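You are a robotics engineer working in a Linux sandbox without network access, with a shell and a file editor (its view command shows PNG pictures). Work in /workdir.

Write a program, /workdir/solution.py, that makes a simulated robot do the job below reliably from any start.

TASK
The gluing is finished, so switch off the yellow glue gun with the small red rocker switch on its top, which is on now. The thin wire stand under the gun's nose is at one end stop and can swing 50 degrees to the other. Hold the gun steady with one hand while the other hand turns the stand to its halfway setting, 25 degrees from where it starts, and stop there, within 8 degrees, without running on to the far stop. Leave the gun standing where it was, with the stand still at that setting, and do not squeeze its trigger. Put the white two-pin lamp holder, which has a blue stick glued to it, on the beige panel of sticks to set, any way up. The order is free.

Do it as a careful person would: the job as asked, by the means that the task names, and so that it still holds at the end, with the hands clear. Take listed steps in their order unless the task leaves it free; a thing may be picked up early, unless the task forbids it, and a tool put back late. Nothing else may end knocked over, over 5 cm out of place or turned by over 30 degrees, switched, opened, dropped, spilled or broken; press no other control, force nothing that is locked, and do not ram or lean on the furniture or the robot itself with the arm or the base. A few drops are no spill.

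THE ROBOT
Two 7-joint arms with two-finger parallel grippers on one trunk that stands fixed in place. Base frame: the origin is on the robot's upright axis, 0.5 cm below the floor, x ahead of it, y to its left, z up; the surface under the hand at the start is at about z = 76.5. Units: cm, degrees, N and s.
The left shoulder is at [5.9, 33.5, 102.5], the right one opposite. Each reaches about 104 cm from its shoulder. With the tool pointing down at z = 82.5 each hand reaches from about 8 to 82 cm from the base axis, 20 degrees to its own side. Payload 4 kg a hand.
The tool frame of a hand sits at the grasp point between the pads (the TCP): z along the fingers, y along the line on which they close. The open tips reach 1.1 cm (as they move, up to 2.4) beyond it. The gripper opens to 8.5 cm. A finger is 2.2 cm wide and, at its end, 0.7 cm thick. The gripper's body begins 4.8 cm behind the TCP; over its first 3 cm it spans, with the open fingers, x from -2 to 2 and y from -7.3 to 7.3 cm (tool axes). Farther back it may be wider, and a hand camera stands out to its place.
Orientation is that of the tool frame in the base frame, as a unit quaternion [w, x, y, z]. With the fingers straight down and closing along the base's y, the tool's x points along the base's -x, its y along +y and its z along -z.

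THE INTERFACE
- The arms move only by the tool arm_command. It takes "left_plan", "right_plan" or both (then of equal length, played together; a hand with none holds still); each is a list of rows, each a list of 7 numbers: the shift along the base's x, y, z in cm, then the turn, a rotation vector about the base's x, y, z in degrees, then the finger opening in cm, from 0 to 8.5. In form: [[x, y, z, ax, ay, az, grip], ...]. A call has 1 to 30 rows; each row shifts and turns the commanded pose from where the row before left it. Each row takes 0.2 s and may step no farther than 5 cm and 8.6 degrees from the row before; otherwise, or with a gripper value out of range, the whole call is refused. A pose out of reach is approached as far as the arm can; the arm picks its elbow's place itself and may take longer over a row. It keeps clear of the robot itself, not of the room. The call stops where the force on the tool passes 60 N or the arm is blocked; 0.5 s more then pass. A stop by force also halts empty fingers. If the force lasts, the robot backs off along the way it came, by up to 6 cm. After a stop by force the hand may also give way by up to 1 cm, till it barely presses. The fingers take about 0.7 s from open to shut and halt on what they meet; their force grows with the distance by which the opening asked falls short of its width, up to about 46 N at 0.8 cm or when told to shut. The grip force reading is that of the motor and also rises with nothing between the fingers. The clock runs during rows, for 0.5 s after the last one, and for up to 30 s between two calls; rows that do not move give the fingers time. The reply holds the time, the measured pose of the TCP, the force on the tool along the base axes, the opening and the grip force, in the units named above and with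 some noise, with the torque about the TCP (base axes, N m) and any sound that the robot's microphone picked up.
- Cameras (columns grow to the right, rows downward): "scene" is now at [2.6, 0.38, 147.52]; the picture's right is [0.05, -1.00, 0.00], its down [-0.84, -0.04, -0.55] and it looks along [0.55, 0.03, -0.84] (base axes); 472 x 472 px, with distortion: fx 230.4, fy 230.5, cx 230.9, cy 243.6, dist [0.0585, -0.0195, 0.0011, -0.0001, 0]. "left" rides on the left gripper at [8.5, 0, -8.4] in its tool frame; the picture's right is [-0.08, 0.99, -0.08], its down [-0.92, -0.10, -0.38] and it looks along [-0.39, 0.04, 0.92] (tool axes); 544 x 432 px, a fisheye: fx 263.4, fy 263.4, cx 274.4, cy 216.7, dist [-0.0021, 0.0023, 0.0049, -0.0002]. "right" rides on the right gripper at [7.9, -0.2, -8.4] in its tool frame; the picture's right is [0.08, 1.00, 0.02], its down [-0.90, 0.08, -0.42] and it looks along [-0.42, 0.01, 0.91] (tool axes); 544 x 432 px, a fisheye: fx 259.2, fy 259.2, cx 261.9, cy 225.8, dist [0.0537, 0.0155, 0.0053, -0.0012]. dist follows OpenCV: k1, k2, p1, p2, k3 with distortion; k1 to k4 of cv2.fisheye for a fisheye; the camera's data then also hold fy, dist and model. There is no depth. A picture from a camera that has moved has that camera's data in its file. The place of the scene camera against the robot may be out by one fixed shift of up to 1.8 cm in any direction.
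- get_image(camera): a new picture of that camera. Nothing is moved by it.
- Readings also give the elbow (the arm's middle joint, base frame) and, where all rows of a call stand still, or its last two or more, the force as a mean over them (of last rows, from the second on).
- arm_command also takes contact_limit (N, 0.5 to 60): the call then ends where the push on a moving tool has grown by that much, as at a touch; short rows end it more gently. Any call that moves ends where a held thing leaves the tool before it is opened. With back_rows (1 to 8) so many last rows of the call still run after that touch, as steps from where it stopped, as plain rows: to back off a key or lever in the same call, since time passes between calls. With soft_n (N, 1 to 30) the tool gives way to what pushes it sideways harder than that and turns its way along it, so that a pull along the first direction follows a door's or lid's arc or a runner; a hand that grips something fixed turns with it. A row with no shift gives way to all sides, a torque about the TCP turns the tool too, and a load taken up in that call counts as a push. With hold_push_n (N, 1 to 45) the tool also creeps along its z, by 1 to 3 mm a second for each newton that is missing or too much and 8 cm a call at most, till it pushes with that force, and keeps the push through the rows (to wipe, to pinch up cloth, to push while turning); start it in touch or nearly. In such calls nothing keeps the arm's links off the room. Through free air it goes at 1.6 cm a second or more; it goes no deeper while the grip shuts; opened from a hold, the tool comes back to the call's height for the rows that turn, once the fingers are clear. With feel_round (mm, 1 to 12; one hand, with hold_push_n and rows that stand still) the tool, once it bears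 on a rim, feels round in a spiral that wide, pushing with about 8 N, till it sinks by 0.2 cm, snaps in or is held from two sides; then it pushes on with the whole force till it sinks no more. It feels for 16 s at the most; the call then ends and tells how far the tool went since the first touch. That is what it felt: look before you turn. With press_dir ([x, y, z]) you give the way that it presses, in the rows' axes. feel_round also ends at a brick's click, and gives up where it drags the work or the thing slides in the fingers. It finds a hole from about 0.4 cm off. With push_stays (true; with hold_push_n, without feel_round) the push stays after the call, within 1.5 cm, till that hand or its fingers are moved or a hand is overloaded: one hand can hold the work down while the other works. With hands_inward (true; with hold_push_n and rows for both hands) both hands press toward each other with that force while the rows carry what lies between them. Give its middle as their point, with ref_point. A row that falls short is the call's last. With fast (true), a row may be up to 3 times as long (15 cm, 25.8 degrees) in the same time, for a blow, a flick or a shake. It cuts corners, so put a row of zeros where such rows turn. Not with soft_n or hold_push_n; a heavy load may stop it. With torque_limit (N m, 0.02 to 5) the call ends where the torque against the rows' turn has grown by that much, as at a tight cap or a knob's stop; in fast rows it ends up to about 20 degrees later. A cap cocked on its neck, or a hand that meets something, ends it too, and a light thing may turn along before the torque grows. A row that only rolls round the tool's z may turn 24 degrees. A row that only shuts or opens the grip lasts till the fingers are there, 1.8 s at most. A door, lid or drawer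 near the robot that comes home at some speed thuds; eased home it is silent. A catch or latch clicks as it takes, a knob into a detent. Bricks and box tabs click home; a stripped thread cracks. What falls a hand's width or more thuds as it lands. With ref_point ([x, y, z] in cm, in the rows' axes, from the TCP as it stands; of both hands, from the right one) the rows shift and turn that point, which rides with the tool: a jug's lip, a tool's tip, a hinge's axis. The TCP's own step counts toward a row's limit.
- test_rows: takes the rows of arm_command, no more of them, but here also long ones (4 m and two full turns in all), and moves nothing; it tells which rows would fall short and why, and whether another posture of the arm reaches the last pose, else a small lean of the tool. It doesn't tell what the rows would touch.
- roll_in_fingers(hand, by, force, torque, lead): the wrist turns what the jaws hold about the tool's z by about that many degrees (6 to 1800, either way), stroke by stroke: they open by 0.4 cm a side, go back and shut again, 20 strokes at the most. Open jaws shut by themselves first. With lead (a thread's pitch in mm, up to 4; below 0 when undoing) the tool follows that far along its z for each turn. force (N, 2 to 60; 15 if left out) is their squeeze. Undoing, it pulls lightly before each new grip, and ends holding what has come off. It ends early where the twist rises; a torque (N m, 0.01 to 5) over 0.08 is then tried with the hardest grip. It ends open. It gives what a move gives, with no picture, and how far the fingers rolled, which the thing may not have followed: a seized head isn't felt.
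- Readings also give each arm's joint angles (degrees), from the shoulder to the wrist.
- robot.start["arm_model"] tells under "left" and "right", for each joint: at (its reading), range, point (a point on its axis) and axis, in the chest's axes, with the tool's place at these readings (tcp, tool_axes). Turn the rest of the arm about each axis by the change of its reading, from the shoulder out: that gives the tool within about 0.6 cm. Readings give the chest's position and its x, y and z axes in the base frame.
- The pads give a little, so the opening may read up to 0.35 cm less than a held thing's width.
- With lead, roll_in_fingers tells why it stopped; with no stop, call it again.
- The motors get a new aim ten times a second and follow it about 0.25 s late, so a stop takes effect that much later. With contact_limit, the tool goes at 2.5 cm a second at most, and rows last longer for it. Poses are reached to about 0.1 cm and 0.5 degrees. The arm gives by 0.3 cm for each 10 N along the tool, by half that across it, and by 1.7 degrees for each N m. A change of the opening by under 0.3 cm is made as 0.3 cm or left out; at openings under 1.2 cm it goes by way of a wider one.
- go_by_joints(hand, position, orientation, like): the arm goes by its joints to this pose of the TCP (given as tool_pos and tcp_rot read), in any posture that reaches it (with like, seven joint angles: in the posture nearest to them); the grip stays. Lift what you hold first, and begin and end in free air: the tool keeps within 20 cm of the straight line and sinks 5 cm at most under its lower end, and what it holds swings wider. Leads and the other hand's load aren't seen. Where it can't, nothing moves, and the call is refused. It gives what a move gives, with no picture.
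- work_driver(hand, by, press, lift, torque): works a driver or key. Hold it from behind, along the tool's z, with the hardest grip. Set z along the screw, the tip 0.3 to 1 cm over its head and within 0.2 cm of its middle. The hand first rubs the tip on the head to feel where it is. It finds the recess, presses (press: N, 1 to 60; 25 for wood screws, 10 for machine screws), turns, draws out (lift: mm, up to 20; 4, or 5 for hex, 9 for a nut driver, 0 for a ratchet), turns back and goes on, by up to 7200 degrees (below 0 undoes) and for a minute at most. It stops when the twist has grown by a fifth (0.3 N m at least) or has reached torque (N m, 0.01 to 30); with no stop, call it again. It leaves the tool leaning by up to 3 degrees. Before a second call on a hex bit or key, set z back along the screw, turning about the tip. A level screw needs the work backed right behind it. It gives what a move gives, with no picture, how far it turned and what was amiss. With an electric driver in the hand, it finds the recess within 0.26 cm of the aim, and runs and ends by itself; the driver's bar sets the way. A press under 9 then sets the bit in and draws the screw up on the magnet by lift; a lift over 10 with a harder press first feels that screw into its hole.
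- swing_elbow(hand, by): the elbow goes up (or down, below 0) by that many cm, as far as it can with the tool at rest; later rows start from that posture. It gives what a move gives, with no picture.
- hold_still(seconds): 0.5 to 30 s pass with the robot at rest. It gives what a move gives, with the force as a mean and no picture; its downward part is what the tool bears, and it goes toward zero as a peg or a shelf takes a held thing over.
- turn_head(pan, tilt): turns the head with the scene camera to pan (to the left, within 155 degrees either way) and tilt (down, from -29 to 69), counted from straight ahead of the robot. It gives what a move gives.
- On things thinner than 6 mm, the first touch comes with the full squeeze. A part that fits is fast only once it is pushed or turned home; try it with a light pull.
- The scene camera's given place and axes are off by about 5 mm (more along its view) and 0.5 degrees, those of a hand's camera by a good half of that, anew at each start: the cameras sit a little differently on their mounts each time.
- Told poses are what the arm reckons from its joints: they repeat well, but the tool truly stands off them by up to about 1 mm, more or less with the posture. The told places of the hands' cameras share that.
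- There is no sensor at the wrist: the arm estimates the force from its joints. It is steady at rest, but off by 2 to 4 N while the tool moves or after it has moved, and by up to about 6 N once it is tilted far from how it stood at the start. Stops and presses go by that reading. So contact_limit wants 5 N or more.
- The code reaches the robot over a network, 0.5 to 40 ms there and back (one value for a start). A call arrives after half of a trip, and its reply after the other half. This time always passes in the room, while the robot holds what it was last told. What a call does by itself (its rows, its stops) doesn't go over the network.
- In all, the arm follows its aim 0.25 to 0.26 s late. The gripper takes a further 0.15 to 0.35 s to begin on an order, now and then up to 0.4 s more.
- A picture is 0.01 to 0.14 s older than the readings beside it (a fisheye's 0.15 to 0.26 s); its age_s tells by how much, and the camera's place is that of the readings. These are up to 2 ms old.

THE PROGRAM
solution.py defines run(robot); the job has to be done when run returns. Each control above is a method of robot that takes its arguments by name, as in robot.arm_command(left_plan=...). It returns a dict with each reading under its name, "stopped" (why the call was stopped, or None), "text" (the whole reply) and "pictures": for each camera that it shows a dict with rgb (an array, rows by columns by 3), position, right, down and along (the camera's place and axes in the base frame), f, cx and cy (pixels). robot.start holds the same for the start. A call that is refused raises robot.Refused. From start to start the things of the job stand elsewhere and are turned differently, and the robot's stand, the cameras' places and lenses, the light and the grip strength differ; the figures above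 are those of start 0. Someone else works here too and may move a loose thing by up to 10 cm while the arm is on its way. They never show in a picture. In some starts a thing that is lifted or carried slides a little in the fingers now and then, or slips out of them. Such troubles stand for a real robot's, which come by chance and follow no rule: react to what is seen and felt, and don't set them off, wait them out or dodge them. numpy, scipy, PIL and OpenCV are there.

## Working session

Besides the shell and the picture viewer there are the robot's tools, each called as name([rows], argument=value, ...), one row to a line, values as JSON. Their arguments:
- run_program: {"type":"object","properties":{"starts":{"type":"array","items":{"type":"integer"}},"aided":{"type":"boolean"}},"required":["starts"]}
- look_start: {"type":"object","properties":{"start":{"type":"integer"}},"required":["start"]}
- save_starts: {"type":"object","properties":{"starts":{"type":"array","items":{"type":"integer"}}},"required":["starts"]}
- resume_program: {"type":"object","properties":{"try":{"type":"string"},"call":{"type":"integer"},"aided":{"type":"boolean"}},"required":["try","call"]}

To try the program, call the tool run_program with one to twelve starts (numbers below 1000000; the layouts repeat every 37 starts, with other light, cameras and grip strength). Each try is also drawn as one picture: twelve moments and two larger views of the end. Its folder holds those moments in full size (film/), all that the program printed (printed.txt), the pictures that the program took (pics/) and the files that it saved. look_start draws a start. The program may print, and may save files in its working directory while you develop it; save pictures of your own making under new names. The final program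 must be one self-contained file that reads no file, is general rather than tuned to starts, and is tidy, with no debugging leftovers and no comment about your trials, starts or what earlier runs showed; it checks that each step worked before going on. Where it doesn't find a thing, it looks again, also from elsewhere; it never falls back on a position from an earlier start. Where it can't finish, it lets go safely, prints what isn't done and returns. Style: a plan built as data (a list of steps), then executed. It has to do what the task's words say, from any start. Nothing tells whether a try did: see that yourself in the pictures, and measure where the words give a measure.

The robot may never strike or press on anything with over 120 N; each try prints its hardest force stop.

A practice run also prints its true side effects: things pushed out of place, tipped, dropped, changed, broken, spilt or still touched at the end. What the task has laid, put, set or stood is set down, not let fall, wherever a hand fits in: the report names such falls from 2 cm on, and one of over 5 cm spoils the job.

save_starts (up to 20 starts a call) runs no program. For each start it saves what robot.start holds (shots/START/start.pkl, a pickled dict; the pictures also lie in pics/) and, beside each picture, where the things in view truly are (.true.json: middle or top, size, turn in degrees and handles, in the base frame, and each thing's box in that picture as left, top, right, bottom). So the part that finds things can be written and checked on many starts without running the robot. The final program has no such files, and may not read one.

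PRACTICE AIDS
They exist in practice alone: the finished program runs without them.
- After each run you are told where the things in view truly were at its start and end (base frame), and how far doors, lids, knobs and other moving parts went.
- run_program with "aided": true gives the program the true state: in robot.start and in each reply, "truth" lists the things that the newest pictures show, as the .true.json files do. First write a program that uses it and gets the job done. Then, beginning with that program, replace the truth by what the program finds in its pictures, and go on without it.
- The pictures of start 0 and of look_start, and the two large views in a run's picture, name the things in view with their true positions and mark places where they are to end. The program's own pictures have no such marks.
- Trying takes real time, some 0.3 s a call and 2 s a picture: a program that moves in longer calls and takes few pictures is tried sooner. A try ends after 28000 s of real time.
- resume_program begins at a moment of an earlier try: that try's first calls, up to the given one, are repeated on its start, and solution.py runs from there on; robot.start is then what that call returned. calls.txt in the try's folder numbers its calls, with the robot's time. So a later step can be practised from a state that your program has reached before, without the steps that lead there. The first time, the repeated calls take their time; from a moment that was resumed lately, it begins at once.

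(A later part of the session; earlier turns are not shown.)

run_program(starts=[131,132,133,134,135,136,137,138,139,140,141,142], aided=false)

```text
start 131: the program ran to its end; ended at 331 s after 270 calls; force stops 0; side effects: none; picture: runs/032_start131/film.png
truly, at the start (base frame, cm): glue gun middle [78.3, -6.0, 79.8], turned 83.0 degrees; wire stand middle [79.2, 0.6, 77.2], turned to 0.0 degrees (shut 0.0, open 50.0); lamp holder middle [72.7, 17.2, 78.7], turned 159.0 degrees; stick panel middle [36.7, 3.3, 76.2], turned -4.0 degrees; lid middle [61.8, -8.1, 97.0], turned 133.0 degrees; stick lamp shade middle [42.5, 33.3, 80.4], turned -73.0 degrees; popsicle stick middle [54.2, 10.3, 76.1], turned 177.0 degrees; water bottle middle [61.8, -8.1, 86.6], turned 133.0 degrees; square-ended popsicle stick middle [73.4, 18.7, 78.8], turned -7.0 degrees; popsicle stick middle [71.2, 13.9, 76.1], turned 176.0 degrees; popsicle stick middle [62.1, 1.7, 76.1], turned -134.0 degrees; popsicle stick middle [52.4, -15.6, 76.1], turned 40.0 degrees; popsicle stick middle [52.9, -8.2, 76.1], turned 57.0 degrees; hot glue stick middle [54.8, -24.3, 76.9], turned -90.0 degrees; hot glue stick middle [56.5, -24.5, 76.9], turned -88.0 degrees; hot glue stick middle [58.2, -24.6, 76.9], turned -90.0 degrees
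truly, at the end (base frame, cm): glue gun middle [78.2, -5.8, 79.7], turned 81.0 degrees; lamp holder middle [36.9, 3.2, 79.1], turned 159.0 degrees; stick panel middle [36.7, 3.3, 76.2], turned -4.0 degrees; stick lamp shade middle [42.5, 33.3, 80.4], turned -73.0 degrees; wooden peg middle [53.9, -38.0, 76.4], turned -53.0 degrees; brown peg jaw middle [54.4, -37.3, 76.4], turned to -0.0 degrees (shut 0.0, open 19.0); beige peg jaw middle [46.9, -40.4, 76.4], turned to -0.0 degrees (shut 0.0, open 19.0); wooden peg middle [46.1, -40.4, 76.4], turned -110.0 degrees; lid middle [61.8, -8.1, 97.0], turned 133.0 degrees; popsicle stick middle [47.7, 50.0, 76.1], turned -58.0 degrees; hot glue stick middle [56.5, -24.5, 76.9], turned -88.0 degrees; hot glue stick middle [58.2, -24.6, 76.9], turned -90.0 degrees; hot glue stick middle [54.8, -24.3, 76.9], turned -90.0 degrees; hot glue stick middle [59.9, -24.2, 76.9], turned -88.0 degrees; refill tray middle [57.4, -24.4, 76.8], turned -89.0 degrees; popsicle stick middle [55.1, 54.7, 76.1], turned -7.0 degrees
truly, parts that move: wire stand turns from 0 (shut) to 50 (open) degrees: 0 at the start, 0 to 21.4 on the way, 21.4 at the end; brown peg jaw turns from 0 (shut) to 19 (open) degrees: -0 at the start, -0 to -0 on the way, -0 at the end; beige peg jaw turns from 0 (shut) to 19 (open) degrees: -0 at the start, -0 to -0 on the way, -0 at the end; glue gun switch turns from -10 (shut) to 10 (open) degrees: 10 at the start, -10 to 10 on the way, -10 at the end; glue gun trigger turns from 0 (shut) to 20 (open) degrees: -0 at the start, -0 to -0 on the way, -0 at the end; first table socket switch turns from -10 (shut) to 10 (open) degrees: -10 at the start, -10 to -10 on the way, -10 at the end; second table socket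 switch turns from -10 (shut) to 10 (open) degrees: -10 at the start, -10 to -10 on the way, -10 at the end; third table socket switch turns from -10 (shut) to 10 (open) degrees: -10 at the start, -10 to -10 on the way, -10 at the end
All done.

start 132: the program ran to its end; ended at 356 s after 292 calls; force stops 0; side effects: none; picture: runs/032_start132/film.png
truly, at the start (base frame, cm): glue gun middle [84.0, -10.3, 80.0], turned 84.0 degrees; wire stand middle [84.7, -3.7, 77.4], turned to 0.0 degrees (shut 0.0, open 50.0); lamp holder middle [76.4, 12.9, 78.9], turned 167.0 degrees; stick panel middle [37.2, 0.9, 76.4], turned -109.0 degrees; stick lamp shade middle [44.5, 20.8, 80.6], turned -31.0 degrees; bead jar lid middle [60.3, 15.6, 85.1], turned -79.0 degrees; bead jar middle [60.3, 15.6, 80.8], turned -79.0 degrees; popsicle stick middle [56.6, 1.1, 76.3], turned -165.0 degrees; popsicle stick middle [59.6, -12.2, 76.3], turned 46.0 degrees; hot glue stick middle [61.2, -29.4, 77.1], turned -88.0 degrees; hot glue stick middle [62.9, -29.5, 77.1], turned -86.0 degrees; refill tray middle [63.8, -29.5, 77.0], turned -87.0 degrees; hot glue stick middle [64.6, -29.6, 77.1], turned -88.0 degrees; popsicle stick middle [66.4, -18.9, 76.3], turned -6.0 degrees; wooden peg middle [53.1, -42.7, 76.7], turned -122.0 degrees; hot glue stick middle [66.3, -29.1, 77.1], turned -86.0 degrees
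truly, at the end (base frame, cm): glue gun middle [84.2, -10.2, 79.8], turned 83.0 degrees; lamp holder middle [37.0, 1.5, 79.3], turned 167.0 degrees; stick panel middle [37.3, 0.9, 76.4], turned -109.0 degrees; beige peg jaw middle [54.0, -42.9, 76.7], turned to -0.0 degrees (shut 0.0, open 19.0); wooden peg middle [53.1, -42.7, 76.7], turned -122.0 degrees; bead jar lid middle [60.3, 15.6, 85.1], turned -79.0 degrees; stick lamp shade middle [44.5, 20.8, 80.6], turned -31.0 degrees; popsicle stick middle [58.8, 44.0, 76.3], turned 0.0 degrees; wooden peg middle [64.3, -50.8, 76.7], turned -95.0 degrees; hot glue stick middle [61.2, -29.4, 77.1], turned -88.0 degrees; brown peg jaw middle [65.3, -50.6, 76.7], turned to -0.0 degrees (shut 0.0, open 19.0); hot glue stick middle [62.9, -29.5, 77.1], turned -86.0 degrees; hot glue stick middle [64.6, -29.6, 77.1], turned -88.0 degrees; popsicle stick middle [58.7, 49.6, 76.3], turned -5.0 degrees; refill tray middle [63.8, -29.5, 77.0], turned -87.0 degrees; hot glue stick middle [66.3, -29.1, 77.1], turned -86.0 degrees
truly, parts that move: wire stand turns from 0 (shut) to 50 (open) degrees: 0 at the start, 0 to 23.8 on the way, 23.8 at the end; beige peg jaw turns from 0 (shut) to 19 (open) degrees: -0 at the start, -0 to -0 on the way, -0 at the end; brown peg jaw turns from 0 (shut) to 19 (open) degrees: -0 at the start, -0 to -0 on the way, -0 at the end; glue gun switch turns from -10 (shut) to 10 (open) degrees: 10 at the start, -10 to 10 on the way, -10 at the end; glue gun trigger turns from 0 (shut) to 20 (open) degrees: -0 at the start, -0 to -0 on the way, -0 at the end; first table socket switch turns from -10 (shut) to 10 (open) degrees: -10 at the start, -10 to -10 on the way, -10 at the end; second table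 socket switch turns from -10 (shut) to 10 (open) degrees: -10 at the start, -10 to -10 on the way, -10 at the end; third table socket switch turns from -10 (shut) to 10 (open) degrees: -10 at the start, -10 to -10 on the way, -10 at the end
All done.

start 133: the program ran to its end; ended at 360 s after 292 calls; force stops 0; side effects: none; picture: runs/032_start133/film.png
truly, at the start (base frame, cm): glue gun switch middle [81.0, -12.1, 88.8], turned to 10.0 degrees (shut -10.0, open 10.0); glue gun middle [80.8, -12.8, 80.3], turned 85.0 degrees; wire stand middle [81.4, -6.2, 77.8], turned to 0.0 degrees (shut 0.0, open 50.0); lamp holder middle [72.5, 11.1, 79.3], turned 169.0 degrees; stick panel middle [43.6, -7.6, 76.7], turned 73.0 degrees; lid middle [49.4, -31.5, 97.5], turned -36.0 degrees; water bottle middle [49.4, -31.5, 87.2], turned -36.0 degrees; stick lamp shade middle [43.8, 16.6, 80.9], turned -124.0 degrees; bead jar lid middle [56.0, 26.4, 85.4], turned -13.0 degrees; hot glue stick middle [58.1, -32.2, 77.5], turned -87.0 degrees; hot glue stick middle [59.8, -32.3, 77.5], turned -85.0 degrees; hot glue stick middle [61.6, -32.4, 77.5], turned -87.0 degrees; refill tray middle [60.7, -32.3, 77.3], turned -86.0 degrees; hot glue stick middle [63.2, -31.9, 77.5], turned -85.0 degrees; popsicle stick middle [61.9, -20.0, 76.6], turned 7.0 degrees; bead jar middle [56.0, 26.4, 81.2], turned -13.0 degrees
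truly, at the end (base frame, cm): glue gun middle [80.8, -12.7, 80.2], turned 85.0 degrees; wire stand middle [81.3, -7.3, 77.6], turned to 24.0 degrees (shut 0.0, open 50.0); lamp holder middle [43.0, -7.8, 79.7], turned 169.0 degrees; stick panel middle [43.7, -7.7, 76.7], turned 73.0 degrees; lid middle [49.4, -31.5, 97.5], turned -36.0 degrees; bead jar lid middle [56.0, 26.4, 85.4], turned -13.0 degrees; water bottle middle [49.4, -31.5, 87.2], turned -36.0 degrees; bead jar middle [56.0, 26.4, 81.2], turned -13.0 degrees; beige peg jaw middle [53.0, -45.3, 77.1], turned to -0.0 degrees (shut 0.0, open 19.0); wooden peg middle [52.7, -46.2, 77.1], turned -35.0 degrees; popsicle stick middle [52.6, 39.4, 76.6], turned 41.0 degrees; wooden peg middle [60.9, -47.9, 77.1], turned -51.0 degrees; brown peg jaw middle [61.5, -47.1, 77.1], turned to -0.0 degrees (shut 0.0, open 19.0); hot glue stick middle [58.1, -32.2, 77.5], turned -87.0 degrees; hot glue stick middle [59.8, -32.3, 77.5], turned -85.0 degrees; hot glue stick middle [61.6, -32.4, 77.5], turned -87.0 degrees
truly, parts that move: glue gun switch turns from -10 (shut) to 10 (open) degrees: 10 at the start, -10 to 10 on the way, -10 at the end; wire stand turns from 0 (shut) to 50 (open) degrees: 0 at the start, 0 to 24 on the way, 24 at the end; beige peg jaw turns from 0 (shut) to 19 (open) degrees: -0 at the start, -0 to -0 on the way, -0 at the end; brown peg jaw turns from 0 (shut) to 19 (open) degrees: -0 at the start, -0 to -0 on the way, -0 at the end; glue gun trigger turns from 0 (shut) to 20 (open) degrees: -0 at the start, -0 to -0 on the way, -0 at the end; first table socket switch turns from -10 (shut) to 10 (open) degrees: -10 at the start, -10 to -10 on the way, -10 at the end; second table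 socket switch turns from -10 (shut) to 10 (open) degrees: -10 at the start, -10 to -10 on the way, -10 at the end; third table socket switch turns from -10 (shut) to 10 (open) degrees: -10 at the start, -10 to -10 on the way, -10 at the end
All done.

start 134: the program ran to its end; ended at 348 s after 270 calls; force stops 0; side effects: none; picture: runs/032_start134/film.png
truly, at the start (base frame, cm): glue gun middle [82.0, -2.3, 79.5], turned 85.0 degrees; wire stand middle [82.6, 4.3, 77.0], turned to 0.0 degrees (shut 0.0, open 50.0); lamp holder middle [73.7, 21.3, 78.5], turned 149.0 degrees; stick panel middle [39.6, 11.1, 75.9], turned 172.0 degrees; lid middle [62.7, 0.9, 96.7], turned 88.0 degrees; hot glue stick middle [59.2, -21.5, 76.6], turned -88.0 degrees; hot glue stick middle [60.9, -21.6, 76.6], turned -86.0 degrees; popsicle stick middle [52.2, -12.0, 75.8], turned 19.0 degrees; stick lamp shade middle [41.3, 27.2, 80.1], turned -53.0 degrees; hot glue stick middle [62.6, -21.7, 76.6], turned -88.0 degrees; refill tray middle [61.8, -21.6, 76.5], turned -87.0 degrees; bead jar lid middle [56.8, 19.5, 84.6], turned 124.0 degrees; hot glue stick middle [64.3, -21.2, 76.6], turned -86.0 degrees; water bottle middle [62.7, 0.9, 86.4], turned 88.0 degrees; wooden peg middle [59.7, -34.2, 76.2], turned -90.0 degrees; popsicle stick middle [64.5, -12.5, 75.8], turned -6.0 degrees
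truly, at the end (base frame, cm): glue gun middle [82.0, -2.0, 79.3], turned 83.0 degrees; lamp holder middle [39.9, 11.0, 78.9], turned 149.0 degrees; stick panel middle [39.6, 11.1, 75.9], turned 172.0 degrees; bead jar lid middle [56.8, 19.5, 84.6], turned 124.0 degrees; stick lamp shade middle [41.3, 27.2, 80.1], turned -53.0 degrees; beige peg jaw middle [55.0, -43.0, 76.2], turned to -0.0 degrees (shut 0.0, open 19.0); wooden peg middle [54.7, -43.8, 76.2], turned -40.0 degrees; wooden peg middle [59.7, -34.2, 76.2], turned -90.0 degrees; brown peg jaw middle [60.5, -34.0, 76.2], turned to -0.0 degrees (shut 0.0, open 19.0); bead jar middle [56.8, 19.5, 80.4], turned 124.0 degrees; popsicle stick middle [51.1, 52.0, 75.8], turned -50.0 degrees; hot glue stick middle [59.2, -21.5, 76.6], turned -88.0 degrees; hot glue stick middle [60.9, -21.6, 76.6], turned -86.0 degrees; hot glue stick middle [62.6, -21.7, 76.6], turned -88.0 degrees; popsicle stick middle [56.5, 57.5, 75.8], turned -5.0 degrees; refill tray middle [61.8, -21.6, 76.5], turned -87.0 degrees
truly, parts that move: wire stand turns from 0 (shut) to 50 (open) degrees: 0 at the start, 0 to 25.7 on the way, 25.7 at the end; brown peg jaw turns from 0 (shut) to 19 (open) degrees: -0 at the start, -0 to -0 on the way, -0 at the end; beige peg jaw turns from 0 (shut) to 19 (open) degrees: -0 at the start, -0 to -0 on the way, -0 at the end; glue gun trigger turns from 0 (shut) to 20 (open) degrees: -0 at the start, -0 to -0 on the way, -0 at the end; glue gun switch turns from -10 (shut) to 10 (open) degrees: 10 at the start, -10 to 10 on the way, -10 at the end; first table socket switch turns from -10 (shut) to 10 (open) degrees: -10 at the start, -10 to -10 on the way, -10 at the end; second table socket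 switch turns from -10 (shut) to 10 (open) degrees: -10 at the start, -10 to -10 on the way, -10 at the end; third table socket switch turns from -10 (shut) to 10 (open) degrees: -10 at the start, -10 to -10 on the way, -10 at the end
All done.

start 135: the program ran to its end; ended at 392 s after 320 calls; force stops 0; side effects: none; picture: runs/032_start135/film.png
truly, at the start (base frame, cm): glue gun switch middle [81.5, -8.1, 87.6], turned to 10.0 degrees (shut -10.0, open 10.0); glue gun middle [81.1, -8.8, 79.1], turned 81.0 degrees; lamp holder middle [76.7, 13.5, 78.1], turned 169.0 degrees; stick panel middle [29.3, 7.3, 75.5], turned -89.0 degrees; hot glue stick middle [57.1, -26.5, 76.2], turned -91.0 degrees; stick lamp shade middle [43.0, 30.9, 79.7], turned -96.0 degrees; hot glue stick middle [58.8, -26.7, 76.2], turned -89.0 degrees; hot glue stick middle [60.5, -26.9, 76.2], turned -91.0 degrees; refill tray middle [59.7, -26.7, 76.1], turned -90.0 degrees; popsicle stick middle [53.7, 6.3, 75.4], turned 151.0 degrees; hot glue stick middle [62.2, -26.5, 76.2], turned -89.0 degrees; bead jar lid middle [64.4, -6.7, 84.2], turned -31.0 degrees; popsicle stick middle [59.4, -16.3, 75.4], turned -8.0 degrees; popsicle stick middle [51.7, -9.4, 75.4], turned -26.0 degrees; brown peg jaw middle [58.9, -41.6, 75.8], turned to -0.0 degrees (shut 0.0, open 19.0); wooden peg middle [58.4, -42.3, 75.8], turned -47.0 degrees
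truly, at the end (base frame, cm): glue gun middle [81.0, -8.7, 78.9], turned 80.0 degrees; lamp holder middle [29.0, 7.7, 78.5], turned 169.0 degrees; stick panel middle [29.3, 7.3, 75.5], turned -89.0 degrees; stick lamp shade middle [43.0, 30.9, 79.7], turned -96.0 degrees; wooden peg middle [58.4, -42.3, 75.8], turned -47.0 degrees; brown peg jaw middle [58.9, -41.6, 75.8], turned to -0.0 degrees (shut 0.0, open 19.0); popsicle stick middle [50.4, 44.5, 75.4], turned -32.0 degrees; beige peg jaw middle [48.2, -47.6, 75.8], turned to -0.0 degrees (shut 0.0, open 19.0); wooden peg middle [47.4, -47.2, 75.8], turned -131.0 degrees; hot glue stick middle [57.1, -26.5, 76.2], turned -91.0 degrees; hot glue stick middle [58.8, -26.7, 76.2], turned -89.0 degrees; hot glue stick middle [60.5, -26.9, 76.2], turned -91.0 degrees; hot glue stick middle [62.2, -26.5, 76.2], turned -89.0 degrees; refill tray middle [59.7, -26.7, 76.1], turned -90.0 degrees; popsicle stick middle [59.5, 52.5, 75.4], turned -8.0 degrees; popsicle stick middle [56.6, 57.0, 75.4], turned 11.0 degrees
truly, parts that move: glue gun switch turns from -10 (shut) to 10 (open) degrees: 10 at the start, -10 to 10 on the way, -10 at the end; brown peg jaw turns from 0 (shut) to 19 (open) degrees: -0 at the start, -0 to -0 on the way, -0 at the end; beige peg jaw turns from 0 (shut) to 19 (open) degrees: -0 at the start, -0 to -0 on the way, -0 at the end; wire stand turns from 0 (shut) to 50 (open) degrees: 0 at the start, 0 to 26.3 on the way, 26.3 at the end; glue gun trigger turns from 0 (shut) to 20 (open) degrees: -0 at the start, -0 to -0 on the way, -0 at the end; first table socket switch turns from -10 (shut) to 10 (open) degrees: -10 at the start, -10 to -10 on the way, -10 at the end; second table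 socket switch turns from -10 (shut) to 10 (open) degrees: -10 at the start, -10 to -10 on the way, -10 at the end; third table socket switch turns from -10 (shut) to 10 (open) degrees: -10 at the start, -10 to -10 on the way, -10 at the end
All done.

start 136: the program ran to its end; ended at 329 s after 270 calls; force stops 0; side effects: none; picture: runs/032_start136/film.png
truly, at the start (base frame, cm): glue gun middle [86.1, -7.4, 80.4], turned 87.0 degrees; lamp holder middle [78.1, 14.8, 79.3], turned 174.0 degrees; stick panel middle [50.1, -15.2, 76.8], turned 81.0 degrees; lid middle [51.7, -35.4, 97.6], turned -56.0 degrees; water bottle middle [51.7, -35.4, 87.2], turned -56.0 degrees; hot glue stick middle [64.3, -27.8, 77.5], turned -85.0 degrees; stick lamp shade middle [42.6, 21.9, 81.0], turned -113.0 degrees; hot glue stick middle [66.0, -27.8, 77.5], turned -83.0 degrees; popsicle stick middle [62.7, -11.1, 76.7], turned 1.0 degrees; refill tray middle [66.9, -27.7, 77.4], turned -84.0 degrees; hot glue stick middle [67.7, -27.8, 77.5], turned -85.0 degrees; hot glue stick middle [69.3, -27.2, 77.5], turned -83.0 degrees; popsicle stick middle [68.2, -16.1, 76.7], turned 11.0 degrees; wooden peg middle [61.6, -41.6, 77.1], turned -98.0 degrees; beige peg jaw middle [62.5, -41.4, 77.1], turned to -0.0 degrees (shut 0.0, open 19.0); wooden peg middle [67.2, -40.4, 77.1], turned -106.0 degrees
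truly, at the end (base frame, cm): glue gun middle [86.0, -7.2, 80.2], turned 86.0 degrees; wire stand middle [86.3, -1.8, 77.7], turned to 23.4 degrees (shut 0.0, open 50.0); lamp holder middle [49.9, -14.9, 79.7], turned -148.0 degrees; stick panel middle [50.1, -15.3, 76.8], turned 81.0 degrees; lid middle [51.7, -35.4, 97.6], turned -56.0 degrees; water bottle middle [51.7, -35.4, 87.2], turned -56.0 degrees; wooden peg middle [61.6, -41.6, 77.1], turned -98.0 degrees; stick lamp shade middle [42.6, 21.9, 81.0], turned -113.0 degrees; beige peg jaw middle [62.5, -41.4, 77.1], turned to -0.0 degrees (shut 0.0, open 19.0); popsicle stick middle [50.0, 46.3, 76.7], turned -7.0 degrees; wooden peg middle [67.2, -40.4, 77.1], turned -106.0 degrees; brown peg jaw middle [68.1, -40.4, 77.1], turned to -0.0 degrees (shut 0.0, open 19.0); popsicle stick middle [57.6, 51.0, 76.7], turned -2.0 degrees; hot glue stick middle [64.3, -27.8, 77.5], turned -85.0 degrees; hot glue stick middle [66.0, -27.8, 77.5], turned -83.0 degrees; popsicle stick middle [54.2, 55.1, 76.7], turned 17.0 degrees
truly, parts that move: beige peg jaw turns from 0 (shut) to 19 (open) degrees: -0 at the start, -0 to -0 on the way, -0 at the end; brown peg jaw turns from 0 (shut) to 19 (open) degrees: -0 at the start, -0 to -0 on the way, -0 at the end; glue gun switch turns from -10 (shut) to 10 (open) degrees: 10 at the start, -10 to 10 on the way, -10 at the end; wire stand turns from 0 (shut) to 50 (open) degrees: 0 at the start, 0 to 23.4 on the way, 23.4 at the end; glue gun trigger turns from 0 (shut) to 20 (open) degrees: -0 at the start, -0 to -0 on the way, -0 at the end; first table socket switch turns from -10 (shut) to 10 (open) degrees: -10 at the start, -10 to -10 on the way, -10 at the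 end; second table socket switch turns from -10 (shut) to 10 (open) degrees: -10 at the start, -10 to -10 on the way, -10 at the end; third table socket switch turns from -10 (shut) to 10 (open) degrees: -10 at the start, -10 to -10 on the way, -10 at the end
All done.

start 137: the program ran to its end; ended at 335 s after 270 calls; force stops 0; side effects: none; picture: runs/032_start137/film.png
truly, at the start (base frame, cm): glue gun switch middle [80.9, -14.0, 88.2], turned to 10.0 degrees (shut -10.0, open 10.0); glue gun middle [80.6, -14.7, 79.7], turned 74.0 degrees; wire stand middle [82.5, -8.4, 77.2], turned to 0.0 degrees (shut 0.0, open 50.0); lamp holder middle [76.5, 9.7, 78.7], turned 161.0 degrees; stick panel middle [33.2, -6.5, 76.1], turned 138.0 degrees; lid middle [58.8, 18.8, 96.9], turned -72.0 degrees; water bottle middle [58.8, 18.8, 86.6], turned -72.0 degrees; stick lamp shade middle [49.7, 29.8, 80.3], turned -40.0 degrees; hot glue stick middle [54.9, -29.7, 76.9], turned -98.0 degrees; hot glue stick middle [56.6, -30.1, 76.9], turned -96.0 degrees; hot glue stick middle [58.2, -30.5, 76.9], turned -98.0 degrees; popsicle stick middle [53.8, -20.1, 76.0], turned 20.0 degrees; refill tray middle [57.5, -30.2, 76.7], turned -97.0 degrees; hot glue stick middle [60.0, -30.3, 76.9], turned -96.0 degrees; wooden peg middle [43.6, -43.5, 76.4], turned -115.0 degrees; beige peg jaw middle [44.5, -43.6, 76.4], turned to -0.0 degrees (shut 0.0, open 19.0)
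truly, at the end (base frame, cm): glue gun middle [80.5, -14.6, 79.6], turned 74.0 degrees; lamp holder middle [33.4, -6.6, 79.1], turned 161.0 degrees; stick panel middle [33.2, -6.5, 76.1], turned 138.0 degrees; lid middle [58.8, 18.8, 96.9], turned -72.0 degrees; stick lamp shade middle [49.7, 29.8, 80.3], turned -40.0 degrees; water bottle middle [58.8, 18.8, 86.6], turned -72.0 degrees; brown peg jaw middle [49.9, -49.8, 76.4], turned to -0.0 degrees (shut 0.0, open 19.0); wooden peg middle [49.0, -49.6, 76.4], turned -121.0 degrees; hot glue stick middle [58.2, -30.5, 76.9], turned -98.0 degrees; hot glue stick middle [56.6, -30.1, 76.9], turned -96.0 degrees; beige peg jaw middle [44.5, -43.6, 76.4], turned to -0.0 degrees (shut 0.0, open 19.0); hot glue stick middle [54.9, -29.7, 76.9], turned -98.0 degrees; wooden peg middle [43.6, -43.5, 76.4], turned -115.0 degrees; hot glue stick middle [60.0, -30.3, 76.9], turned -96.0 degrees; refill tray middle [57.5, -30.2, 76.7], turned -97.0 degrees; popsicle stick middle [61.3, 48.1, 76.0], turned -16.0 degrees
truly, parts that move: glue gun switch turns from -10 (shut) to 10 (open) degrees: 10 at the start, -10 to 10 on the way, -10 at the end; wire stand turns from 0 (shut) to 50 (open) degrees: 0 at the start, 0 to 23.5 on the way, 23.5 at the end; beige peg jaw turns from 0 (shut) to 19 (open) degrees: -0 at the start, -0 to -0 on the way, -0 at the end; brown peg jaw turns from 0 (shut) to 19 (open) degrees: -0 at the start, -0 to -0 on the way, -0 at the end; glue gun trigger turns from 0 (shut) to 20 (open) degrees: -0 at the start, -0 to -0 on the way, -0 at the end; first table socket switch turns from -10 (shut) to 10 (open) degrees: -10 at the start, -10 to -10 on the way, -10 at the end; second table socket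 switch turns from -10 (shut) to 10 (open) degrees: -10 at the start, -10 to -10 on the way, -10 at the end; third table socket switch turns from -10 (shut) to 10 (open) degrees: -10 at the start, -10 to -10 on the way, -10 at the end
All done.

start 138: the program ran to its end; ended at 335 s after 270 calls; force stops 0; side effects: none; picture: runs/032_start138/film.png
truly, at the start (base frame, cm): glue gun switch middle [82.7, -11.4, 88.9], turned to 10.0 degrees (shut -10.0, open 10.0); glue gun middle [82.4, -12.1, 80.5], turned 83.0 degrees; lamp holder middle [76.8, 10.4, 79.4], turned 171.0 degrees; stick panel middle [37.7, -10.2, 76.9], turned -122.0 degrees; lid middle [60.0, -10.9, 97.7], turned 38.0 degrees; stick lamp shade middle [45.4, 21.7, 81.1], turned -65.0 degrees; water bottle middle [60.0, -10.9, 87.3], turned 38.0 degrees; popsicle stick middle [53.2, -22.9, 76.8], turned 55.0 degrees; popsicle stick middle [53.0, -0.1, 76.8], turned -132.0 degrees; popsicle stick middle [57.3, -18.0, 76.8], turned -35.0 degrees; hot glue stick middle [59.1, -30.7, 77.6], turned -89.0 degrees; hot glue stick middle [60.8, -30.9, 77.6], turned -87.0 degrees; refill tray middle [61.7, -30.9, 77.5], turned -88.0 degrees; hot glue stick middle [62.6, -31.0, 77.6], turned -89.0 degrees; hot glue stick middle [64.2, -30.6, 77.6], turned -87.0 degrees
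truly, at the end (base frame, cm): glue gun middle [82.3, -12.0, 80.3], turned 83.0 degrees; lamp holder middle [37.4, -9.6, 79.8], turned 171.0 degrees; stick panel middle [37.7, -10.2, 76.9], turned -122.0 degrees; lid middle [60.0, -10.9, 97.7], turned 38.0 degrees; stick lamp shade middle [45.4, 21.7, 81.1], turned -65.0 degrees; wooden peg middle [61.2, -43.7, 77.1], turned -125.0 degrees; brown peg jaw middle [62.0, -44.0, 77.1], turned to -0.0 degrees (shut 0.0, open 19.0); beige peg jaw middle [51.3, -50.7, 77.1], turned to -0.0 degrees (shut 0.0, open 19.0); wooden peg middle [50.5, -50.9, 77.1], turned -92.0 degrees; hot glue stick middle [59.1, -30.7, 77.6], turned -89.0 degrees; popsicle stick middle [58.4, 43.0, 76.8], turned 0.0 degrees; hot glue stick middle [60.8, -30.9, 77.6], turned -87.0 degrees; hot glue stick middle [62.6, -31.0, 77.6], turned -89.0 degrees; refill tray middle [61.7, -30.9, 77.5], turned -88.0 degrees; hot glue stick middle [64.2, -30.6, 77.6], turned -87.0 degrees; popsicle stick middle [58.3, 48.3, 76.8], turned -6.0 degrees
truly, parts that move: glue gun switch turns from -10 (shut) to 10 (open) degrees: 10 at the start, -10 to 10 on the way, -10 at the end; brown peg jaw turns from 0 (shut) to 19 (open) degrees: -0 at the start, -0 to -0 on the way, -0 at the end; beige peg jaw turns from 0 (shut) to 19 (open) degrees: -0 at the start, -0 to -0 on the way, -0 at the end; wire stand turns from 0 (shut) to 50 (open) degrees: 0 at the start, 0 to 22.6 on the way, 22.6 at the end; glue gun trigger turns from 0 (shut) to 20 (open) degrees: -0 at the start, -0 to -0 on the way, -0 at the end; first table socket switch turns from -10 (shut) to 10 (open) degrees: -10 at the start, -10 to -10 on the way, -10 at the end; second table socket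 switch turns from -10 (shut) to 10 (open) degrees: -10 at the start, -10 to -10 on the way, -10 at the end; third table socket switch turns from -10 (shut) to 10 (open) degrees: -10 at the start, -10 to -10 on the way, -10 at the end
All done.

start 139: the program ran to its end; ended at 412 s after 329 calls; force stops 0; side effects: none; picture: runs/032_start139/film.png
truly, at the start (base frame, cm): glue gun switch middle [83.3, -12.5, 88.7], turned to 10.0 degrees (shut -10.0, open 10.0); glue gun middle [82.9, -13.1, 80.2], turned 76.0 degrees; wire stand middle [84.5, -6.7, 77.6], turned to 0.0 degrees (shut 0.0, open 50.0); lamp holder middle [77.1, 10.5, 79.1], turned 163.0 degrees; stick panel middle [31.0, 14.8, 76.6], turned 87.0 degrees; lid middle [57.2, 10.1, 97.4], turned 86.0 degrees; water bottle middle [57.2, 10.1, 87.0], turned 86.0 degrees; hot glue stick middle [57.4, -28.6, 77.3], turned -97.0 degrees; hot glue stick middle [59.0, -28.9, 77.3], turned -95.0 degrees; hot glue stick middle [60.7, -29.3, 77.3], turned -97.0 degrees; refill tray middle [59.9, -29.0, 77.2], turned -96.0 degrees; stick lamp shade middle [51.6, 28.5, 80.8], turned -100.0 degrees; hot glue stick middle [62.4, -29.1, 77.3], turned -95.0 degrees; popsicle stick middle [64.4, -19.7, 76.5], turned -21.0 degrees; wooden peg middle [49.1, -43.1, 76.9], turned -89.0 degrees; beige peg jaw middle [50.0, -42.9, 76.9], turned to -0.0 degrees (shut 0.0, open 19.0)
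truly, at the end (base frame, cm): glue gun middle [82.7, -13.0, 80.0], turned 75.0 degrees; lamp holder middle [30.5, 15.3, 79.5], turned 164.0 degrees; stick panel middle [31.0, 14.8, 76.6], turned 87.0 degrees; lid middle [57.2, 10.1, 97.4], turned 86.0 degrees; stick lamp shade middle [51.6, 28.5, 80.8], turned -100.0 degrees; wooden peg middle [57.5, -45.3, 76.9], turned -84.0 degrees; brown peg jaw middle [58.4, -44.9, 76.9], turned to -0.0 degrees (shut 0.0, open 19.0); beige peg jaw middle [50.0, -42.9, 76.9], turned to -0.0 degrees (shut 0.0, open 19.0); wooden peg middle [49.1, -43.1, 76.9], turned -89.0 degrees; hot glue stick middle [57.4, -28.6, 77.3], turned -97.0 degrees; hot glue stick middle [59.0, -28.9, 77.3], turned -95.0 degrees; hot glue stick middle [60.7, -29.3, 77.3], turned -97.0 degrees; hot glue stick middle [62.4, -29.1, 77.3], turned -95.0 degrees; refill tray middle [59.9, -29.0, 77.2], turned -96.0 degrees; popsicle stick middle [63.0, 42.5, 76.5], turned 1.0 degrees; water bottle middle [57.2, 10.1, 87.0], turned 86.0 degrees
truly, parts that move: glue gun switch turns from -10 (shut) to 10 (open) degrees: 10 at the start, -10 to 10 on the way, -10 at the end; wire stand turns from 0 (shut) to 50 (open) degrees: 0 at the start, 0 to 28 on the way, 28 at the end; beige peg jaw turns from 0 (shut) to 19 (open) degrees: -0 at the start, -0 to -0 on the way, -0 at the end; brown peg jaw turns from 0 (shut) to 19 (open) degrees: -0 at the start, -0 to -0 on the way, -0 at the end; glue gun trigger turns from 0 (shut) to 20 (open) degrees: -0 at the start, -0 to -0 on the way, -0 at the end; first table socket switch turns from -10 (shut) to 10 (open) degrees: -10 at the start, -10 to -10 on the way, -10 at the end; second table socket switch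 turns from -10 (shut) to 10 (open) degrees: -10 at the start, -10 to -10 on the way, -10 at the end; third table socket switch turns from -10 (shut) to 10 (open) degrees: -10 at the start, -10 to -10 on the way, -10 at the end
All done.

start 140: the program ran to its end; ended at 370 s after 314 calls; force stops 0; side effects: none; picture: runs/032_start140/film.png
truly, at the start (base frame, cm): glue gun middle [82.7, -7.8, 80.4], turned 84.0 degrees; wire stand middle [83.4, -1.2, 77.8], turned to 0.0 degrees (shut 0.0, open 50.0); lamp holder middle [76.4, 14.3, 79.3], turned 171.0 degrees; stick panel middle [42.7, -8.2, 76.8], turned 3.0 degrees; bead jar lid middle [63.8, 9.3, 85.5], turned -24.0 degrees; stick lamp shade middle [36.8, 23.9, 81.0], turned -104.0 degrees; popsicle stick middle [58.3, -15.5, 76.7], turned 44.0 degrees; hot glue stick middle [59.7, -26.8, 77.5], turned -88.0 degrees; popsicle stick middle [61.1, -9.3, 76.7], turned 28.0 degrees; hot glue stick middle [61.5, -26.9, 77.5], turned -86.0 degrees; bead jar middle [63.8, 9.3, 81.2], turned -24.0 degrees; refill tray middle [62.4, -26.9, 77.4], turned -87.0 degrees; popsicle stick middle [53.7, 4.7, 76.7], turned -105.0 degrees; hot glue stick middle [63.2, -27.1, 77.5], turned -88.0 degrees; hot glue stick middle [64.8, -26.6, 77.5], turned -86.0 degrees; wooden peg middle [51.4, -41.1, 77.1], turned -127.0 degrees
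truly, at the end (base frame, cm): glue gun middle [82.5, -7.6, 80.3], turned 83.0 degrees; lamp holder middle [43.4, -8.2, 79.7], turned 175.0 degrees; stick panel middle [42.7, -8.2, 76.8], turned 3.0 degrees; beige peg jaw middle [52.2, -41.5, 77.1], turned to -0.0 degrees (shut 0.0, open 19.0); wooden peg middle [51.4, -41.1, 77.1], turned -127.0 degrees; wooden peg middle [62.6, -48.9, 77.1], turned -54.0 degrees; brown peg jaw middle [63.2, -48.2, 77.1], turned to -0.0 degrees (shut 0.0, open 19.0); stick lamp shade middle [36.8, 23.9, 81.0], turned -104.0 degrees; hot glue stick middle [59.7, -26.8, 77.5], turned -88.0 degrees; popsicle stick middle [57.6, 49.8, 76.7], turned -15.0 degrees; hot glue stick middle [61.5, -26.9, 77.5], turned -86.0 degrees; hot glue stick middle [63.2, -27.1, 77.5], turned -88.0 degrees; refill tray middle [62.4, -26.9, 77.4], turned -87.0 degrees; popsicle stick middle [57.7, 52.2, 76.7], turned -5.0 degrees; hot glue stick middle [64.8, -26.6, 77.5], turned -86.0 degrees; popsicle stick middle [54.5, 56.5, 76.7], turned 14.0 degrees
truly, parts that move: wire stand turns from 0 (shut) to 50 (open) degrees: 0 at the start, 0 to 26.1 on the way, 21.5 at the end; beige peg jaw turns from 0 (shut) to 19 (open) degrees: -0 at the start, -0 to -0 on the way, -0 at the end; brown peg jaw turns from 0 (shut) to 19 (open) degrees: -0 at the start, -0 to -0 on the way, -0 at the end; glue gun switch turns from -10 (shut) to 10 (open) degrees: 10 at the start, -10 to 10 on the way, -10 at the end; glue gun trigger turns from 0 (shut) to 20 (open) degrees: -0 at the start, -0 to -0 on the way, -0 at the end; first table socket switch turns from -10 (shut) to 10 (open) degrees: -10 at the start, -10 to -10 on the way, -10 at the end; second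 table socket switch turns from -10 (shut) to 10 (open) degrees: -10 at the start, -10 to -10 on the way, -10 at the end; third table socket switch turns from -10 (shut) to 10 (open) degrees: -10 at the start, -10 to -10 on the way, -10 at the end
All done.

start 141: the program ran to its end; ended at 345 s after 292 calls; force stops 0; side effects: none; picture: runs/032_start141/film.png
truly, at the start (base frame, cm): glue gun middle [81.8, -11.7, 80.4], turned 78.0 degrees; lamp holder middle [76.6, 12.3, 79.4], turned 169.0 degrees; stick panel middle [40.4, -7.4, 76.8], turned -58.0 degrees; stick lamp shade middle [43.2, 24.4, 81.0], turned -142.0 degrees; popsicle stick middle [52.7, 3.0, 76.7], turned -106.0 degrees; hot glue stick middle [56.8, -28.0, 77.5], turned -95.0 degrees; hot glue stick middle [58.5, -28.3, 77.5], turned -93.0 degrees; popsicle stick middle [63.9, 2.5, 76.7], turned -165.0 degrees; hot glue stick middle [60.2, -28.6, 77.5], turned -95.0 degrees; refill tray middle [59.4, -28.4, 77.4], turned -94.0 degrees; hot glue stick middle [61.9, -28.4, 77.5], turned -93.0 degrees; beige peg jaw middle [52.4, -41.2, 77.1], turned to -0.0 degrees (shut 0.0, open 19.0); wooden peg middle [51.7, -41.7, 77.1], turned -65.0 degrees; square-ended popsicle stick middle [77.1, 13.9, 79.4], turned 3.0 degrees; popsicle stick middle [63.0, -18.7, 76.7], turned -10.0 degrees; popsicle stick middle [58.2, -11.9, 76.7], turned 29.0 degrees
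truly, at the end (base frame, cm): glue gun middle [81.9, -11.7, 80.3], turned 78.0 degrees; lamp holder middle [39.7, -7.1, 79.8], turned 170.0 degrees; stick panel middle [40.4, -7.5, 76.8], turned -58.0 degrees; stick lamp shade middle [43.2, 24.4, 81.0], turned -142.0 degrees; beige peg jaw middle [52.4, -41.2, 77.1], turned to -0.0 degrees (shut 0.0, open 19.0); wooden peg middle [51.7, -41.7, 77.1], turned -65.0 degrees; wooden peg middle [55.7, -49.1, 77.1], turned -125.0 degrees; brown peg jaw middle [56.5, -49.4, 77.1], turned to -0.0 degrees (shut 0.0, open 19.0); popsicle stick middle [60.7, 43.3, 76.7], turned 8.0 degrees; hot glue stick middle [58.5, -28.3, 77.5], turned -93.0 degrees; hot glue stick middle [56.8, -28.0, 77.5], turned -95.0 degrees; hot glue stick middle [60.2, -28.6, 77.5], turned -95.0 degrees; hot glue stick middle [61.9, -28.4, 77.5], turned -93.0 degrees; refill tray middle [59.4, -28.4, 77.4], turned -94.0 degrees; popsicle stick middle [63.8, 50.7, 76.7], turned -12.0 degrees; popsicle stick middle [61.1, 55.4, 76.7], turned 7.0 degrees
truly, parts that move: beige peg jaw turns from 0 (shut) to 19 (open) degrees: -0 at the start, -0 to -0 on the way, -0 at the end; brown peg jaw turns from 0 (shut) to 19 (open) degrees: -0 at the start, -0 to -0 on the way, -0 at the end; glue gun switch turns from -10 (shut) to 10 (open) degrees: 10 at the start, -10 to 10 on the way, -10 at the end; wire stand turns from 0 (shut) to 50 (open) degrees: 0 at the start, 0 to 22 on the way, 22 at the end; glue gun trigger turns from 0 (shut) to 20 (open) degrees: -0 at the start, -0 to -0 on the way, -0 at the end; first table socket switch turns from -10 (shut) to 10 (open) degrees: -10 at the start, -10 to -10 on the way, -10 at the end; second table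 socket switch turns from -10 (shut) to 10 (open) degrees: -10 at the start, -10 to -10 on the way, -10 at the end; third table socket switch turns from -10 (shut) to 10 (open) degrees: -10 at the start, -10 to -10 on the way, -10 at the end
All done.

start 142: the program ran to its end; ended at 338 s after 270 calls; force stops 0; side effects: none; picture: runs/032_start142/film.png
truly, at the start (base frame, cm): glue gun switch middle [82.0, -15.2, 88.6], turned to 10.0 degrees (shut -10.0, open 10.0); glue gun middle [81.7, -15.9, 80.1], turned 79.0 degrees; wire stand middle [82.9, -9.4, 77.5], turned to 0.0 degrees (shut 0.0, open 50.0); lamp holder middle [77.2, 8.3, 79.0], turned 167.0 degrees; stick panel middle [34.8, -15.2, 76.5], turned -80.0 degrees; bead jar lid middle [62.5, -10.3, 85.2], turned 146.0 degrees; hot glue stick middle [57.3, -33.1, 77.2], turned -93.0 degrees; popsicle stick middle [53.3, -14.1, 76.4], turned 63.0 degrees; hot glue stick middle [59.0, -33.4, 77.2], turned -91.0 degrees; stick lamp shade middle [39.5, 24.5, 80.7], turned -74.0 degrees; bead jar middle [62.5, -10.3, 80.9], turned 146.0 degrees; hot glue stick middle [60.7, -33.6, 77.2], turned -93.0 degrees; refill tray middle [59.9, -33.4, 77.1], turned -92.0 degrees; hot glue stick middle [62.4, -33.3, 77.2], turned -91.0 degrees; popsicle stick middle [63.6, -18.9, 76.4], turned -57.0 degrees; wooden peg middle [50.7, -44.9, 76.8], turned -123.0 degrees
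truly, at the end (base frame, cm): glue gun middle [81.7, -15.8, 79.9], turned 79.0 degrees; wire stand middle [82.7, -10.7, 77.4], turned to 28.2 degrees (shut 0.0, open 50.0); lamp holder middle [34.4, -15.6, 79.4], turned 167.0 degrees; stick panel middle [34.8, -15.2, 76.5], turned -80.0 degrees; beige peg jaw middle [51.6, -45.2, 76.8], turned to -0.0 degrees (shut 0.0, open 19.0); wooden peg middle [50.7, -44.9, 76.8], turned -123.0 degrees; stick lamp shade middle [39.5, 24.5, 80.7], turned -74.0 degrees; hot glue stick middle [57.3, -33.1, 77.2], turned -93.0 degrees; hot glue stick middle [59.0, -33.4, 77.2], turned -91.0 degrees; wooden peg middle [52.2, -49.9, 76.8], turned -130.0 degrees; brown peg jaw middle [53.0, -50.2, 76.8], turned to -0.0 degrees (shut 0.0, open 19.0); hot glue stick middle [60.7, -33.6, 77.2], turned -93.0 degrees; popsicle stick middle [56.7, 38.5, 76.4], turned -71.0 degrees; hot glue stick middle [62.4, -33.3, 77.2], turned -91.0 degrees; refill tray middle [59.9, -33.4, 77.1], turned -92.0 degrees; popsicle stick middle [61.5, 45.8, 76.4], turned -10.0 degrees
truly, parts that move: glue gun switch turns from -10 (shut) to 10 (open) degrees: 10 at the start, -10 to 10 on the way, -10 at the end; wire stand turns from 0 (shut) to 50 (open) degrees: 0 at the start, 0 to 28.2 on the way, 28.2 at the end; beige peg jaw turns from 0 (shut) to 19 (open) degrees: -0 at the start, -0 to -0 on the way, -0 at the end; brown peg jaw turns from 0 (shut) to 19 (open) degrees: -0 at the start, -0 to -0 on the way, -0 at the end; glue gun trigger turns from 0 (shut) to 20 (open) degrees: -0 at the start, -0 to -0 on the way, -0 at the end; first table socket switch turns from -10 (shut) to 10 (open) degrees: -10 at the start, -10 to -10 on the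 way, -10 at the end; second table socket switch turns from -10 (shut) to 10 (open) degrees: -10 at the start, -10 to -10 on the way, -10 at the end; third table socket switch turns from -10 (shut) to 10 (open) degrees: -10 at the start, -10 to -10 on the way, -10 at the end
All done.
```

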